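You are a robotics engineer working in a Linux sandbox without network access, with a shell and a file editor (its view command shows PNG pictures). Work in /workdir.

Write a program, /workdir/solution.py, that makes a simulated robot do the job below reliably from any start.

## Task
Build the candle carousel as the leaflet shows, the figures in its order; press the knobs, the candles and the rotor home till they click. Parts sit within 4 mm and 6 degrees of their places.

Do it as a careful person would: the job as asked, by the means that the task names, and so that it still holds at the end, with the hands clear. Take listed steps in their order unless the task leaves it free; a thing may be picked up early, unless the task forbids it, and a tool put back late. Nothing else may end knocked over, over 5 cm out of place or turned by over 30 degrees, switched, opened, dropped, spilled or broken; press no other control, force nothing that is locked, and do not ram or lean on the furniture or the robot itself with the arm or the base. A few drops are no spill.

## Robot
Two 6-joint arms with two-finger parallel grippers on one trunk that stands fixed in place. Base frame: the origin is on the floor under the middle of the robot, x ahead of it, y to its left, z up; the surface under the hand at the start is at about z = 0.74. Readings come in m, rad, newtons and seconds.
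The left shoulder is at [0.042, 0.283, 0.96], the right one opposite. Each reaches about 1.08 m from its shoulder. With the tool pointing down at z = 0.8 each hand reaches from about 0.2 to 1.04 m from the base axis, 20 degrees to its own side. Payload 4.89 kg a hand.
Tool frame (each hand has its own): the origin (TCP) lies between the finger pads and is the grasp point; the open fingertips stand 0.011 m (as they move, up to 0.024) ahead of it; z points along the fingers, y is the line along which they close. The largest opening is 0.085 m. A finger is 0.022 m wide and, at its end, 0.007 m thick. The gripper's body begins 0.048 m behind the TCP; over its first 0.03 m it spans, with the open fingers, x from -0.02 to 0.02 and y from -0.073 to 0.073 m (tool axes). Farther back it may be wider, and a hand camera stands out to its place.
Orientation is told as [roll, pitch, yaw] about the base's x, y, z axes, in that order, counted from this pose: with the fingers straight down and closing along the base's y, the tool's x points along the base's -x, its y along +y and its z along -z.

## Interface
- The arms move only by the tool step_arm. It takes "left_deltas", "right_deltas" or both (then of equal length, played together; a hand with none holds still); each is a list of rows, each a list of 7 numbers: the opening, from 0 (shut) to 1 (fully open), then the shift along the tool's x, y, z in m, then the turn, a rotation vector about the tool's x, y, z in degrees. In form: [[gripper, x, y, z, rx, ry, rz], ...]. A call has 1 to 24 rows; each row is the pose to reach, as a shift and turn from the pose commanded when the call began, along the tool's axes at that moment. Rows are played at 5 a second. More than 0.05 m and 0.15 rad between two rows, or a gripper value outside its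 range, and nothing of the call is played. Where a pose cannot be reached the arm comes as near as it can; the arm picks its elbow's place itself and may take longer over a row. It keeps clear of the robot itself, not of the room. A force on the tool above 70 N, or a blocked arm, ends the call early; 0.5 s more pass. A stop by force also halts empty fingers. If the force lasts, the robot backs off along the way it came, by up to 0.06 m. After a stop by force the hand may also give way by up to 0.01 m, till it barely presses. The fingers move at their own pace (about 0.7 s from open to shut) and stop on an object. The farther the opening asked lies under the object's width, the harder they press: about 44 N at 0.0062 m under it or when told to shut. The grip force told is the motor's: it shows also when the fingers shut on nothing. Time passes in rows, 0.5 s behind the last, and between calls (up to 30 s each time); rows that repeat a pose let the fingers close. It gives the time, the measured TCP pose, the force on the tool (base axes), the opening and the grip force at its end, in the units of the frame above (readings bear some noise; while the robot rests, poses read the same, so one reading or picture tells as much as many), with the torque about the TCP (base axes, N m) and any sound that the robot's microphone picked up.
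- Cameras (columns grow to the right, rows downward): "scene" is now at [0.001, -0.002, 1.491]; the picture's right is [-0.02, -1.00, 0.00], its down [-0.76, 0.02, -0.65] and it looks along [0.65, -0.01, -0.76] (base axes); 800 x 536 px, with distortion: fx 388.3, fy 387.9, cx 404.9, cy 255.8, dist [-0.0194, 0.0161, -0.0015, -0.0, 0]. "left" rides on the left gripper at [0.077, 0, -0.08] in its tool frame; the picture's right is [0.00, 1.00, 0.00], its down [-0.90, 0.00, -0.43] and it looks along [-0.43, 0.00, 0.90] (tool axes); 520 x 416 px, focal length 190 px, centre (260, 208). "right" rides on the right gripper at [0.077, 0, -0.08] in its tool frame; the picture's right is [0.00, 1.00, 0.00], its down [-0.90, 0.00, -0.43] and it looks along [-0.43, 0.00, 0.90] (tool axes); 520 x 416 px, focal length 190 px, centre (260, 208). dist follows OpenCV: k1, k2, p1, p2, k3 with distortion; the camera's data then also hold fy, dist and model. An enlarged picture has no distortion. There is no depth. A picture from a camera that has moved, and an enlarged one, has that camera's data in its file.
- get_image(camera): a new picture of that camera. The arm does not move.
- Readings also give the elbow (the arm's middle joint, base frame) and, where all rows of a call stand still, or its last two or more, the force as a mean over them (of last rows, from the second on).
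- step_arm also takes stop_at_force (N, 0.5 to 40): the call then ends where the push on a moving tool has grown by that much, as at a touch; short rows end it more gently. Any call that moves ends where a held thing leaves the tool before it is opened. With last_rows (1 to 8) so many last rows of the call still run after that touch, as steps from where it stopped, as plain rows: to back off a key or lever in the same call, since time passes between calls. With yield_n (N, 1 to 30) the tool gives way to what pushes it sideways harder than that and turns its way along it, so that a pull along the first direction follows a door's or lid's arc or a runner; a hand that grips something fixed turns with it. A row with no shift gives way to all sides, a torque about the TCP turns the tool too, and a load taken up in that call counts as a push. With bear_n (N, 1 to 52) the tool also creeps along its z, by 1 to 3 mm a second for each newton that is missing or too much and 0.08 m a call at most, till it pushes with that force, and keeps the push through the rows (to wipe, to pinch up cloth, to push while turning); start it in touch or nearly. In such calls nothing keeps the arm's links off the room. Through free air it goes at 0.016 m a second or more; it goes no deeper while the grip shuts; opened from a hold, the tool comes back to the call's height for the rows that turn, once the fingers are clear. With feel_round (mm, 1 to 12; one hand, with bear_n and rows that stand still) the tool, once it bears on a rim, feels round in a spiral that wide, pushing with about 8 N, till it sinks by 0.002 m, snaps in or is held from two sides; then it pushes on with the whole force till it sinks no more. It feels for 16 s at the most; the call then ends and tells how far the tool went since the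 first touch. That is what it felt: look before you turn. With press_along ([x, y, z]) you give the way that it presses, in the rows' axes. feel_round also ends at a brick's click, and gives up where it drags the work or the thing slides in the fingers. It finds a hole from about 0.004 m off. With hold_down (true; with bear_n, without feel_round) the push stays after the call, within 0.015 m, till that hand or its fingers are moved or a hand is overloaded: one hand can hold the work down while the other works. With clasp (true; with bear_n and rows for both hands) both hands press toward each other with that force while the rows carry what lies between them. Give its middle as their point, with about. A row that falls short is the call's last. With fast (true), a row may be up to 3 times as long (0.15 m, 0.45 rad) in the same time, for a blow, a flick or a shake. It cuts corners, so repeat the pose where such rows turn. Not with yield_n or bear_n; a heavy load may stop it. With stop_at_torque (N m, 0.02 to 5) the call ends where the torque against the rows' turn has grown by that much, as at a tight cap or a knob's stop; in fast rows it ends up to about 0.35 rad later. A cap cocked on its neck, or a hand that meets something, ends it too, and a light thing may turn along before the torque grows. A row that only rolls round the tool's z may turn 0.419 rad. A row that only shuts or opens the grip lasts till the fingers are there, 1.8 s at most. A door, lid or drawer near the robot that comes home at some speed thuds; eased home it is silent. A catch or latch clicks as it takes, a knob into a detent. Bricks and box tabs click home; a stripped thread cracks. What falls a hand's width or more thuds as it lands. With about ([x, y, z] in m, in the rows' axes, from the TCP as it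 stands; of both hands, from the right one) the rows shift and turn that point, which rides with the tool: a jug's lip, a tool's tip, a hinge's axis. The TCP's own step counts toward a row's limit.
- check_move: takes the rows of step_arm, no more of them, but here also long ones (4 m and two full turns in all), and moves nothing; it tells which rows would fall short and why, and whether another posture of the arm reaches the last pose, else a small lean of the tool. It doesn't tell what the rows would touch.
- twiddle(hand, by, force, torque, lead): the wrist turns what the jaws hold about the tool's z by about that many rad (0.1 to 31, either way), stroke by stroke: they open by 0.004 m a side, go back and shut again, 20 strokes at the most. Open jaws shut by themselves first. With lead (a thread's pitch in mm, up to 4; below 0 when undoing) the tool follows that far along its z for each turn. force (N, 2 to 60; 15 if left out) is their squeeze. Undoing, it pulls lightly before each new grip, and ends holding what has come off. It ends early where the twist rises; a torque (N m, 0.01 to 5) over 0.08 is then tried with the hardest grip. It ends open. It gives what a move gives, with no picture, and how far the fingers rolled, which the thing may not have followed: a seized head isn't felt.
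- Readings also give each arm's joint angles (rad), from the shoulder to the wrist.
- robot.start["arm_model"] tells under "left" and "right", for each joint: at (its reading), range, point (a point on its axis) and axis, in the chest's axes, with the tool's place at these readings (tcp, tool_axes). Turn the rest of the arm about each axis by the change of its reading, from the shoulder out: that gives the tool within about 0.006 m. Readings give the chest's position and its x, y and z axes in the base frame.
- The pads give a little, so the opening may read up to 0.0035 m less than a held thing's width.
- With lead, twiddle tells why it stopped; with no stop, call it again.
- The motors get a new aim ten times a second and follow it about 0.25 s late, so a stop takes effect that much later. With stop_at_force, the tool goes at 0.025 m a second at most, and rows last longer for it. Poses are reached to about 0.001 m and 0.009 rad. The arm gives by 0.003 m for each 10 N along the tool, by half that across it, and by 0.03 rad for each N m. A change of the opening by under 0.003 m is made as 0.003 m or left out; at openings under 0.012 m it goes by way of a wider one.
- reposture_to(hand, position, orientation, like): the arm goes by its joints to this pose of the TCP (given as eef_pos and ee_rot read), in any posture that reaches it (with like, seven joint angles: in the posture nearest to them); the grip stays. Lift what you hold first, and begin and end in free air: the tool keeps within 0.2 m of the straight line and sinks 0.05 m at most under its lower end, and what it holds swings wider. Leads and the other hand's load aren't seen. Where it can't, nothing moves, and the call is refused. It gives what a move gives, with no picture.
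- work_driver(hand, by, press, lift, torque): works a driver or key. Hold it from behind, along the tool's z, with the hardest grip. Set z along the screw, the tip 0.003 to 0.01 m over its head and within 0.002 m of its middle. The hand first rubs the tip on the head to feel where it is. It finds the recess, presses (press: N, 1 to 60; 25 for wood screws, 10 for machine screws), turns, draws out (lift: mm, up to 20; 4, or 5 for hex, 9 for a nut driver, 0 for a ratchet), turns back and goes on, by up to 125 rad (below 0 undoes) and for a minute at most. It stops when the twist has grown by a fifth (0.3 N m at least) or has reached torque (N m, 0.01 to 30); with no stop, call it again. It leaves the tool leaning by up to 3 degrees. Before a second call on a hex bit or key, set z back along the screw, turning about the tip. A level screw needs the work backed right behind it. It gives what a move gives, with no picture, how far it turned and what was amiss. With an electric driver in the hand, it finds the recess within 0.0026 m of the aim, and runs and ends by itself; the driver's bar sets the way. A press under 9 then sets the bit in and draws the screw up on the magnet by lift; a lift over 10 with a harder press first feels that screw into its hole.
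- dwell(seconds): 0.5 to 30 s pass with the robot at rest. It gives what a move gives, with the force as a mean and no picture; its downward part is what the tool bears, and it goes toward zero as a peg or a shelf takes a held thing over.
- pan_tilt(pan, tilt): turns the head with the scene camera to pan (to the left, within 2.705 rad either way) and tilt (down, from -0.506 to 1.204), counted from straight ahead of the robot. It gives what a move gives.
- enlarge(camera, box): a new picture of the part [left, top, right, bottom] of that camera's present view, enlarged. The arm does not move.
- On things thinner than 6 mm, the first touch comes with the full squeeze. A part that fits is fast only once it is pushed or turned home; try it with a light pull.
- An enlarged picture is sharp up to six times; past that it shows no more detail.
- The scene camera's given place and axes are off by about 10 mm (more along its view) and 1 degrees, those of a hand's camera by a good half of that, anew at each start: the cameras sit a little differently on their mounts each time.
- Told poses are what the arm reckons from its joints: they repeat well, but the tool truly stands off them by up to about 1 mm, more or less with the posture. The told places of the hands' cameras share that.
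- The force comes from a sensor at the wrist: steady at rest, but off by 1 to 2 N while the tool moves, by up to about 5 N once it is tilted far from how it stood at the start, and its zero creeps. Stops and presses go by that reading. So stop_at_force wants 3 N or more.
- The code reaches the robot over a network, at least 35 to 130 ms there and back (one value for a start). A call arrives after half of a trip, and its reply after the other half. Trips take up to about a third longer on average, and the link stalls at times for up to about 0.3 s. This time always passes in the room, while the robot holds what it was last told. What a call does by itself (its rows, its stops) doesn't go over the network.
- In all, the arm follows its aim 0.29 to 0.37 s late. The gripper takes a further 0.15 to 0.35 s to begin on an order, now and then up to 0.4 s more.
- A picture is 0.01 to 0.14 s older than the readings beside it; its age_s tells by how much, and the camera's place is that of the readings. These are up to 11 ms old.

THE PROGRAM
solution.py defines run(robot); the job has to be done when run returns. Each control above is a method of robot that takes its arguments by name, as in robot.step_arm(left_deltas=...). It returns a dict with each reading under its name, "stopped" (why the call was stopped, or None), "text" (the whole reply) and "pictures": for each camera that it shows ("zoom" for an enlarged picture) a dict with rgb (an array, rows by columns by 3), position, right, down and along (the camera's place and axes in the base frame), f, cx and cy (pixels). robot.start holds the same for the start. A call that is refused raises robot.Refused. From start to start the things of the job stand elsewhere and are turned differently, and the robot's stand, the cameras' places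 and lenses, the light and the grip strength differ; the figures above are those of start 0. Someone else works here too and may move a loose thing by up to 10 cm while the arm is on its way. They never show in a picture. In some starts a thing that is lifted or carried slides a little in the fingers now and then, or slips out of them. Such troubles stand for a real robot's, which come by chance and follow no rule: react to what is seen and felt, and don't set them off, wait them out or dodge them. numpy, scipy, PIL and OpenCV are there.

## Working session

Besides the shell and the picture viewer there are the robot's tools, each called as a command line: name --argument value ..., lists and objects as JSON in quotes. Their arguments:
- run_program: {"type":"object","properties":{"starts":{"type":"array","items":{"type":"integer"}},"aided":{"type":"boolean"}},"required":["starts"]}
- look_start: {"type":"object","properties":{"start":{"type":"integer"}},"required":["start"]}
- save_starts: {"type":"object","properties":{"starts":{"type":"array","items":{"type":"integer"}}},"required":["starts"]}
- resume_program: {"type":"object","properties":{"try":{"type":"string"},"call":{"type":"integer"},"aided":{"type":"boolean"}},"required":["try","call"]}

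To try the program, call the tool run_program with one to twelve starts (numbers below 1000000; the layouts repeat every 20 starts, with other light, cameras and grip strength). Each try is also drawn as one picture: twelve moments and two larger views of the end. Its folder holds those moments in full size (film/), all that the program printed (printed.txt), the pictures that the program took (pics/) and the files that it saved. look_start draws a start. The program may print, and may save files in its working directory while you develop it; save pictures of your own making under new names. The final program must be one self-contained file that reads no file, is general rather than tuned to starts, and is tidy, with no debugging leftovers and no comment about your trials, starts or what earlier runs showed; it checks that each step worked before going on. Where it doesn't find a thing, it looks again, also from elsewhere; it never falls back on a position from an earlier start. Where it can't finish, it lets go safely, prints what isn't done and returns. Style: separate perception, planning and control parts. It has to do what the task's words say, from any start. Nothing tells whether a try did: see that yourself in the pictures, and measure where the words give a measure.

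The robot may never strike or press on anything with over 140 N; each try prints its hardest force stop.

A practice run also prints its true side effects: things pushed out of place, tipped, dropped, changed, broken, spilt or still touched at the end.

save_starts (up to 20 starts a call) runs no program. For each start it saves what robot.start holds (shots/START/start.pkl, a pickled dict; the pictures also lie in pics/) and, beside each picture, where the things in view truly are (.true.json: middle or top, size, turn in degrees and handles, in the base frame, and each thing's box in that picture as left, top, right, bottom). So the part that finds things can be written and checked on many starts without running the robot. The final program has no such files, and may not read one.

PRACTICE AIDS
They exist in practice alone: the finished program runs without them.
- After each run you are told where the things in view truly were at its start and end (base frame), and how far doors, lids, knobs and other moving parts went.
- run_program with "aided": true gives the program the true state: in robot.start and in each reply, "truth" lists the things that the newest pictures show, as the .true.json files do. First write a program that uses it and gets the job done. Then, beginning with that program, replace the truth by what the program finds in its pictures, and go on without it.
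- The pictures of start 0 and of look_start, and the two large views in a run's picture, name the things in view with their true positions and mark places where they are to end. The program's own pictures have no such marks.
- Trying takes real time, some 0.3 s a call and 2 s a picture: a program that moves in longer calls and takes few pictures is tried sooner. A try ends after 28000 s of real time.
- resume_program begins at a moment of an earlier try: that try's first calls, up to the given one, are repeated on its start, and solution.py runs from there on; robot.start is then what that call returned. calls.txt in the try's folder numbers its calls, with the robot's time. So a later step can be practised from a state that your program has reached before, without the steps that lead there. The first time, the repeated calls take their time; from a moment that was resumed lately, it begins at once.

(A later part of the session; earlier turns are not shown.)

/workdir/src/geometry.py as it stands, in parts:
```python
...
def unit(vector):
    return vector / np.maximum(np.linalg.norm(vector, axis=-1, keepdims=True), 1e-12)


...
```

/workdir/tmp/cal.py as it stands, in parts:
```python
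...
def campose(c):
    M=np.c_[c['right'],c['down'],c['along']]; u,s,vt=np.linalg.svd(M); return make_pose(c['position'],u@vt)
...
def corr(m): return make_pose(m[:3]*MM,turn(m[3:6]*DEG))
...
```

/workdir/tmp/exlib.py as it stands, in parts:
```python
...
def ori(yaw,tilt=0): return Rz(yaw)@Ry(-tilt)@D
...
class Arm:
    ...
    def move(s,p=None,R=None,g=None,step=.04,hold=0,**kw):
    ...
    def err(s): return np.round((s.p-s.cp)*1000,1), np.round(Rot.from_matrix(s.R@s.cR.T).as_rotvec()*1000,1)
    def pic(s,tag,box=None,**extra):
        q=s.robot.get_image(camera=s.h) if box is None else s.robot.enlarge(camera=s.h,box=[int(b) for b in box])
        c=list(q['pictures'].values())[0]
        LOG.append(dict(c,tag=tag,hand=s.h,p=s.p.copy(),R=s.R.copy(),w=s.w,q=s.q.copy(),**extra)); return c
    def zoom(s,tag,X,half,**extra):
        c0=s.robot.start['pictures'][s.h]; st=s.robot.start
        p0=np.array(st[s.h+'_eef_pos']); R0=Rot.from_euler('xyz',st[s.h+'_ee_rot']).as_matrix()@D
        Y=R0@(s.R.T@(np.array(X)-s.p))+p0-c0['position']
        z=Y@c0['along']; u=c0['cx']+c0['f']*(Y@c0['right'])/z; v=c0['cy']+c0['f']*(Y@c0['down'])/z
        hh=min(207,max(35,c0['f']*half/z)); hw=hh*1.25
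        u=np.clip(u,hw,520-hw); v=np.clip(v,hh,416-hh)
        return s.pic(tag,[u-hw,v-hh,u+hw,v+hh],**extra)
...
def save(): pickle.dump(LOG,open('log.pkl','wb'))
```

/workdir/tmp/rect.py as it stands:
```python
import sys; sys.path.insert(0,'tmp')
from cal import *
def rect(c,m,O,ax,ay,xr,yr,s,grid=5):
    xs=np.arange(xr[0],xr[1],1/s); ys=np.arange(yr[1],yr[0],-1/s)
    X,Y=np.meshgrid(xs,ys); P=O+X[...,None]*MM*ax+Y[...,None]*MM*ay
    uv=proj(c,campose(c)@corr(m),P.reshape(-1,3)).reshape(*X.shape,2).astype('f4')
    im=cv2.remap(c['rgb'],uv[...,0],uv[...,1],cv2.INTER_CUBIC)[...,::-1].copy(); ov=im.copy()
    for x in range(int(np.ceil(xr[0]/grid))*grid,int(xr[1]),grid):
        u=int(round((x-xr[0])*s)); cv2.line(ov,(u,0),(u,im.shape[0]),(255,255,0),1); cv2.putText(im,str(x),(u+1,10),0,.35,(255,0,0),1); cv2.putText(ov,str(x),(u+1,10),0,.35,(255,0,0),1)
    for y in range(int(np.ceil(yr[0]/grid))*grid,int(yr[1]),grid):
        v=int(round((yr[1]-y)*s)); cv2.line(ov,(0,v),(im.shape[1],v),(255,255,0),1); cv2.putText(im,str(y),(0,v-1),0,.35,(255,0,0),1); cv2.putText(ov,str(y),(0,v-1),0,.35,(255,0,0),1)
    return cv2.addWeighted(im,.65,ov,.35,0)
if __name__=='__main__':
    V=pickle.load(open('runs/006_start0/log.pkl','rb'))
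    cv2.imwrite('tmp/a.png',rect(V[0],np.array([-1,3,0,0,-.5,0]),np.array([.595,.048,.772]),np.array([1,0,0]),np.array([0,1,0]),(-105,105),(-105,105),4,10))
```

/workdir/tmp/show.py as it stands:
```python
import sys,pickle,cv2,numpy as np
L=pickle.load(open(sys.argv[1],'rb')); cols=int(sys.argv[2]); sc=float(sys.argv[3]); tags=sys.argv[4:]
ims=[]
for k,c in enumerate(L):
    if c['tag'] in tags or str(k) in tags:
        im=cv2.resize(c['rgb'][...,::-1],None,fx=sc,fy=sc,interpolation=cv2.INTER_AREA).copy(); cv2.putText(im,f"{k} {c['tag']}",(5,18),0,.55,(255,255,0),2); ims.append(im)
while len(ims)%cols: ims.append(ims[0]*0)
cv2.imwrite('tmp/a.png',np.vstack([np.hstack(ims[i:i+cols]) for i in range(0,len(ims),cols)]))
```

View /workdir/tmp/a.png

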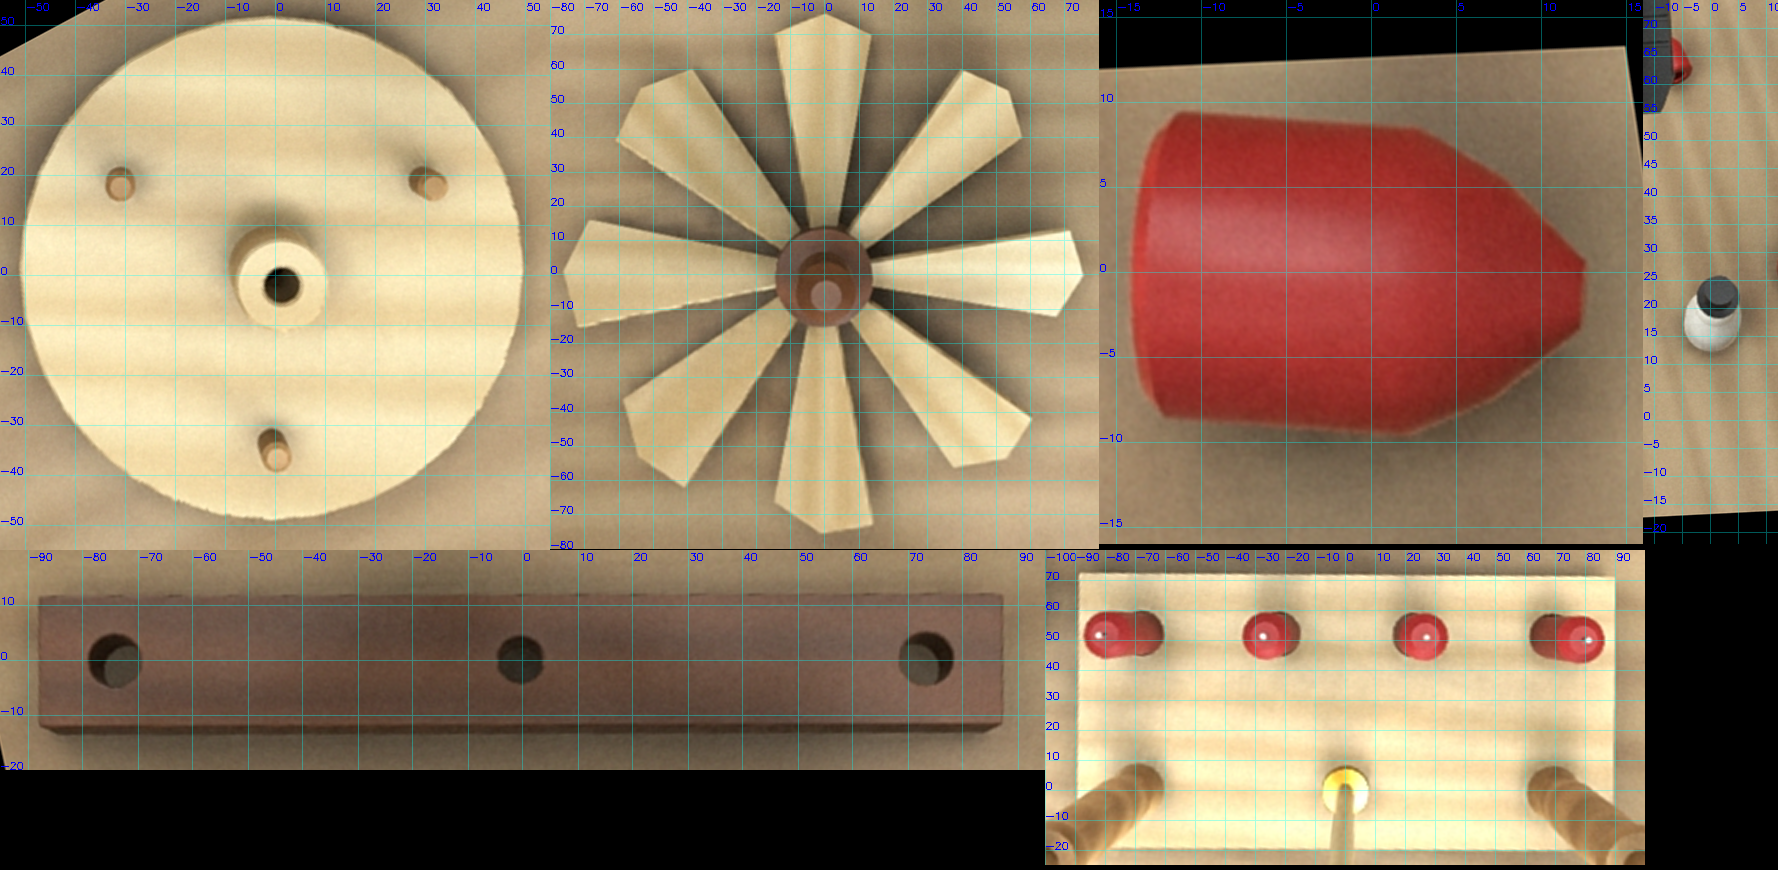

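```bash
cd /workdir
cat tmp/exlib.py > solution.py; cat >> solution.py <<'E'
def look(A,X,yaw,tilt,dist):
    R=ori(yaw,tilt); d=R@np.array([-.43,0,.9])
    A.move(np.array(X)-d*dist-R@np.array([.077,0,-.08]),R,hold=2)
    print(A.err())
def run(robot):
    L=Arm(robot,'left'); A=Arm(robot,'right')
    L.move([.4,.5,1.2]); A.move([A.p[0],A.p[1],1.15])
    for H,O,sg in((A,L,-1),(L,A,1)):
        for x,y in[(.45,.35),(.72,.38),(.72,.1),(.45,.08)]:
            H.move([x,sg*y,1.15],ori(0),hold=2); print(H.err()); H.pic('survey')
            for box in ([40,0,260,176],[260,0,480,176],[40,130,260,306],[260,130,480,306]): H.pic('tile',box)
            if x<.5: H.zoom('leaflet',[.87,.06,.88],.17)
        H.move([.4,sg*.5,1.2])
    for yaw in (0,90):
        A.move([.5,-.12,1.0],ori(yaw),hold=2)
        X=A.p+[0,0,.07]
        look(L,X,-90,45,.3)
        for g in ([1,.5,.25,0] if yaw==90 else [.5]):
            A.move(g=g,hold=4); L.zoom('grip',X,.12,op=A.p.copy(),oR=A.R.copy(),ow=A.w)
        L.pic('arm',op=A.p.copy(),oR=A.R.copy(),oq=A.q.copy())
    save()
E
```

```text
(no output)
```

run_program --starts '[0]' --aided true

```text
start 0: the program ran to its end; ended at 57 s after 72 calls; force stops 0; side effects: none; picture: runs/008_start0/film.png
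truly, at the start (base frame, m): carousel base middle [0.595, 0.048, 0.756], turned -180.0 degrees; spindle bearing middle [0.435, -0.036, 0.749], turned -100.0 degrees; carousel spindle middle [0.751, -0.215, 0.832], turned 96.0 degrees; carousel turntable middle [0.536, 0.242, 0.752], turned 62.0 degrees; wooden fir middle [0.525, -0.183, 0.766], turned -50.0 degrees; wooden snowman middle [0.454, -0.135, 0.763], turned 124.0 degrees; wooden gnome middle [0.405, -0.149, 0.766], turned 91.0 degrees; carousel post middle [0.744, -0.147, 0.819], turned 96.0 degrees; carousel post middle [0.758, -0.284, 0.819], turned 96.0 degrees; carousel crossbar middle [0.755, 0.056, 0.745], turned -93.0 degrees; post knob middle [0.434, -0.268, 0.749], turned -110.0 degrees; post knob middle [0.415, -0.074, 0.749], turned 171.0 degrees; carousel rotor middle [0.709, 0.251, 0.761], turned 86.0 degrees; carousel candle middle [0.692, -0.152, 0.778], turned 96.0 degrees; carousel candle middle [0.697, -0.198, 0.778], turned 96.0 degrees; carousel candle middle [0.701, -0.243, 0.778], turned 96.0 degrees
truly, at the end (base frame, m): carousel base middle [0.595, 0.048, 0.756], turned -180.0 degrees; spindle bearing middle [0.435, -0.036, 0.749], turned -100.0 degrees; carousel spindle middle [0.751, -0.215, 0.832], turned 96.0 degrees; carousel turntable middle [0.536, 0.242, 0.752], turned 62.0 degrees; wooden fir middle [0.525, -0.183, 0.766], turned -50.0 degrees; wooden snowman middle [0.454, -0.135, 0.763], turned 124.0 degrees; wooden gnome middle [0.405, -0.149, 0.766], turned 91.0 degrees; carousel post middle [0.744, -0.147, 0.819], turned 96.0 degrees; carousel post middle [0.758, -0.284, 0.819], turned 96.0 degrees; carousel crossbar middle [0.755, 0.056, 0.745], turned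 -93.0 degrees; post knob middle [0.434, -0.268, 0.749], turned -110.0 degrees; post knob middle [0.415, -0.074, 0.749], turned 171.0 degrees; carousel rotor middle [0.709, 0.251, 0.761], turned 86.0 degrees; carousel candle middle [0.692, -0.152, 0.778], turned 96.0 degrees; carousel candle middle [0.697, -0.198, 0.778], turned 96.0 degrees; carousel candle middle [0.701, -0.243, 0.778], turned 96.0 degrees
(array([-0.2,  0.4, -0.4]), array([0., 0., 0.]))
(array([0.2, 0.1, 0.4]), array([0., 0., 0.]))
(array([-0.1,  0.3,  0. ]), array([0., 0., 0.]))
(array([ 0. , -0.3, -0.1]), array([0., 0., 0.]))
(array([-0.6, -0.1,  0.5]), array([-0., -1., -2.]))
(array([-0.4, -0.2, -0.2]), array([ 0.,  0., -2.]))
(array([-0.1,  0. , -0.1]), array([-0., -1., -2.]))
(array([0. , 0.2, 0.3]), array([-0., -1., -2.]))
(array([-0.2, -0. , -0.4]), array([ 1.4, -0. , -0.2]))
(array([ 0. , -0.3, -0.5]), array([ 1.4, -0. , -0.2]))
```

```bash
cd /workdir; export OMP_NUM_THREADS=1 OPENBLAS_NUM_THREADS=1; python3 - <<'E'
import sys; sys.path.insert(0,'tmp')
from rect import *
V=pickle.load(open('runs/008_start0/log.pkl','rb'))
M={h:np.load(f'tmp/mount_{h}.npy') for h in('left','right')}
ims=[]
for k,c in enumerate(V):
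    if c['tag']=='grip' and c['ow']>0.01:
        R=c['oR']; ax=R[:,0] if abs(R[0,0])>.5 else R[:,1]
        ims.append(rect(c,M['left'],c['op'],ax,UP,(-80,105) if abs(R[0,0])>.5 else (-85,85),(-30,190),2.8,10)); print(k,c['ow'])
cv2.imwrite('tmp/a.png',np.hstack(ims))
E
cp tmp/a.png tmp/b.png; python3 tmp/show.py runs/008_start0/log.pkl 4 .8 survey leaflet
```

```text
44 0.0423
46 0.0852
47 0.0428
48 0.0207
```

View /workdir/tmp/b.png

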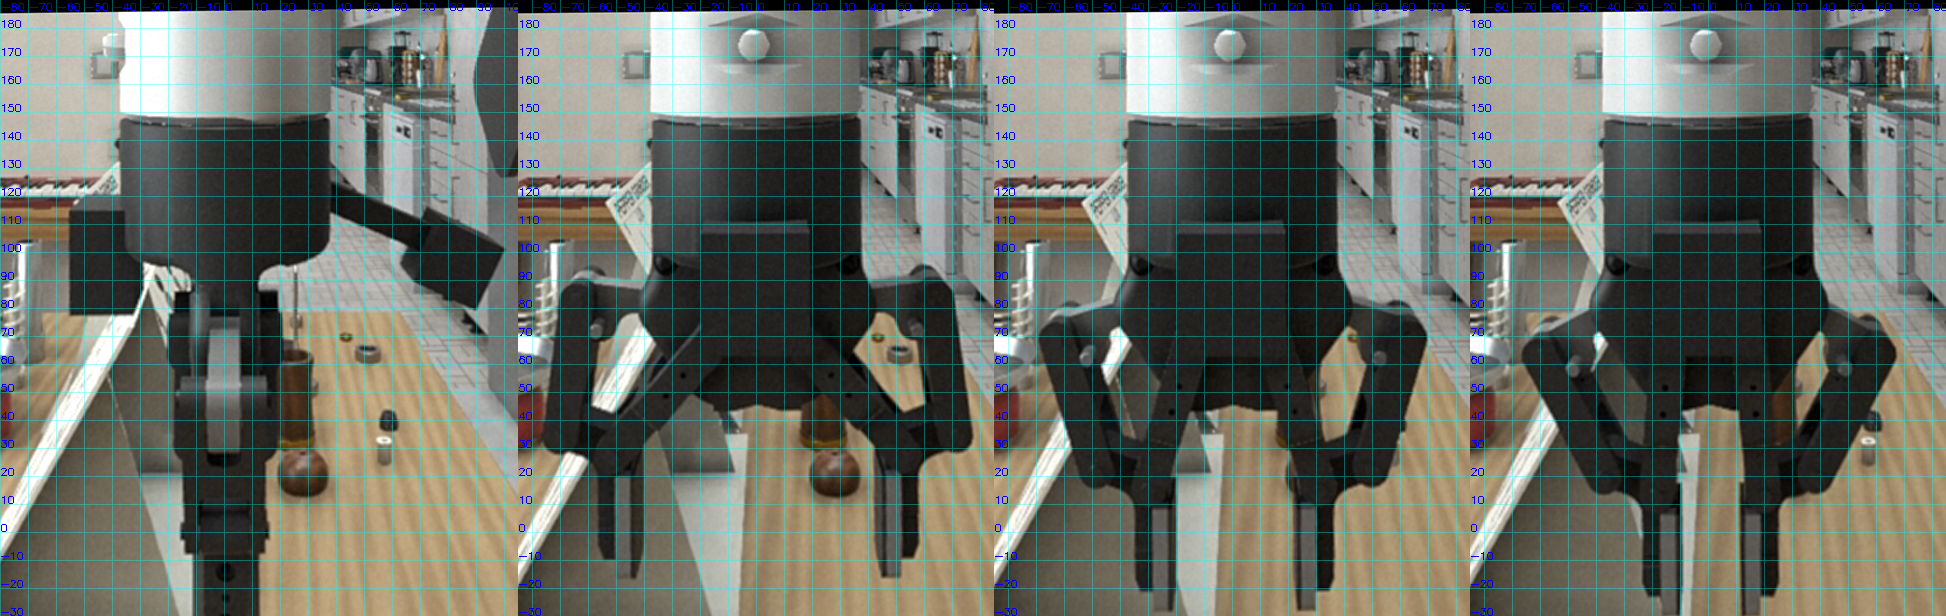

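View /workdir/tmp/a.png

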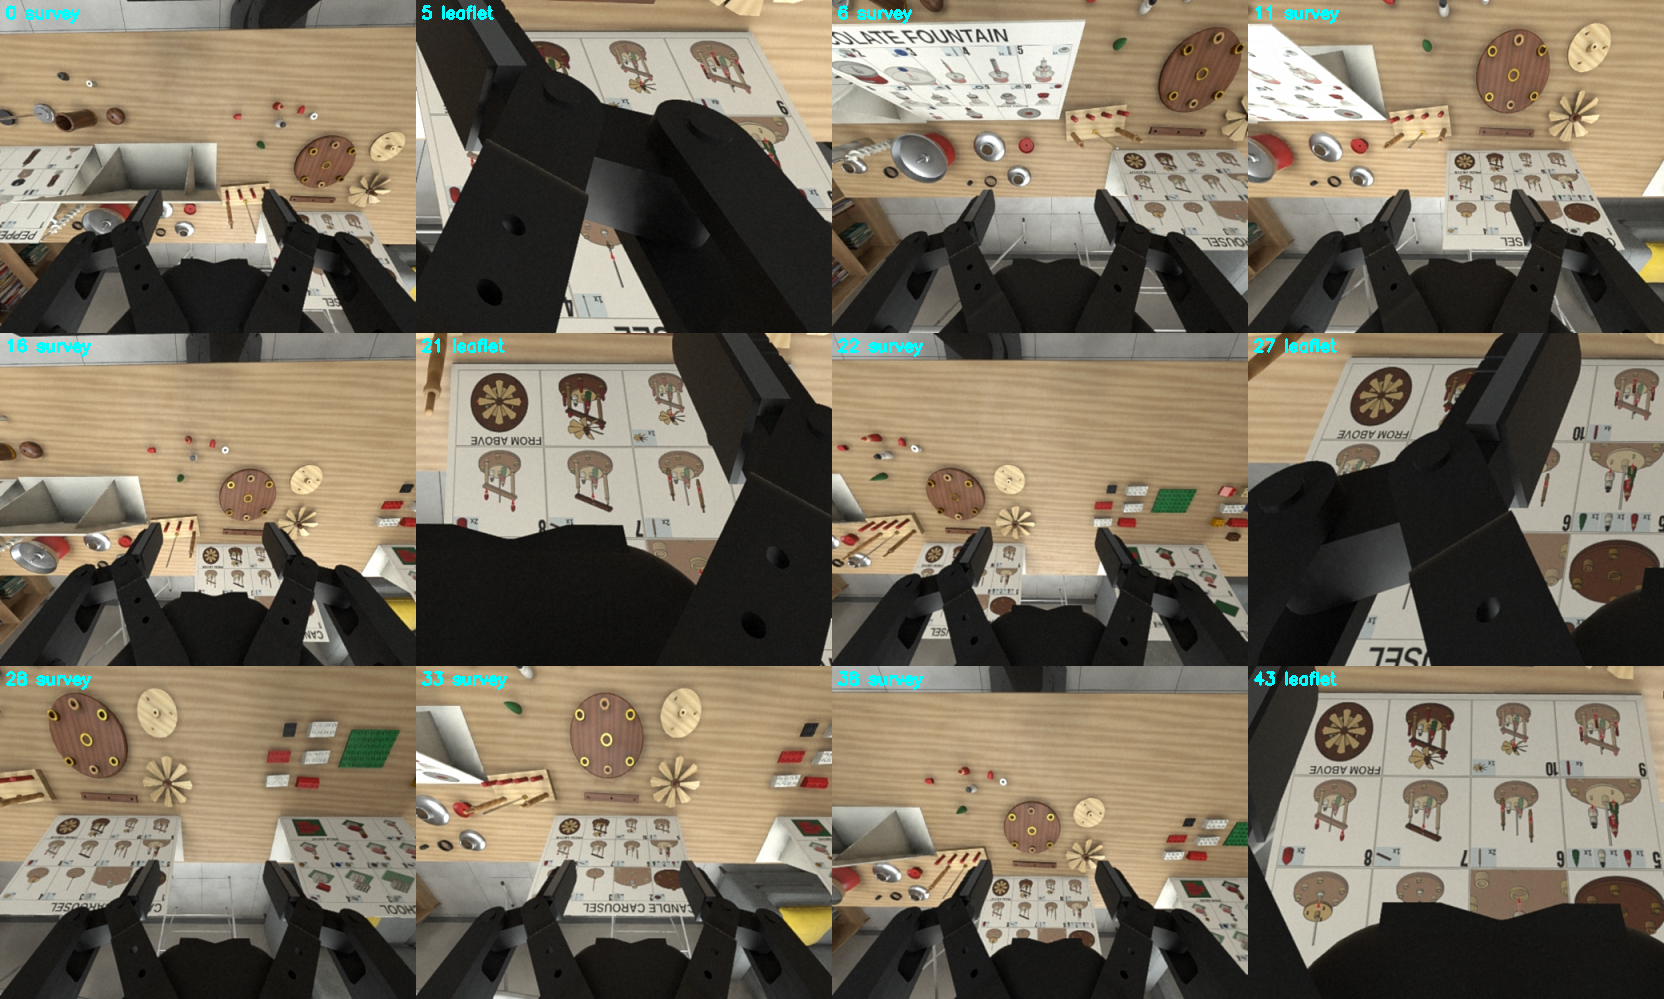

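```bash
cd /workdir; export OMP_NUM_THREADS=1 OPENBLAS_NUM_THREADS=1; python3 - <<'E'
import sys; sys.path.insert(0,'tmp')
from rect import *
V=pickle.load(open('runs/008_start0/log.pkl','rb'))
M={h:np.load(f'tmp/mount_{h}.npy') for h in('left','right')}
def tri(obs):
    A=np.zeros((3,3));b=np.zeros(3)
    for k,u,v in obs:
        c=V[k];T=campose(c)@corr(M[c['hand']]); d=unit(T[:3,:3]@[(u/.8-260)/c['f'],(v/.8-208)/c['f'],1]); P=np.eye(3)-np.outer(d,d); A+=P;b+=P@T[:3,3]
    return np.linalg.solve(A,b)
fr=tri([(11,200,151),(33,127,150),(28,55,149)]); fl=tri([(11,328,151),(33,252,149),(28,182,149)]); tr=tri([(11,195,248),(33,97,248)]); tl=tri([(33,287,250),(28,170,251)])
print(fr,fl,tr,tl)
ims=[]
for lean in (28,):
  ay=np.array([np.sin(lean*DEG),0,np.cos(lean*DEG)])
  for k in (33,38,11):
    ims.append(rect(V[k],M[V[k]['hand']],np.array([.803,.047,.742]),np.array([0,-1,0]),ay,(-220,220),(-20,330),1.45,20))
cv2.imwrite('tmp/a.png',np.hstack(ims))
E
```

```text
[ 0.811 -0.146  0.766] [0.814 0.274 0.751] [ 0.936 -0.136  1.026] [0.978 0.288 0.999]
```

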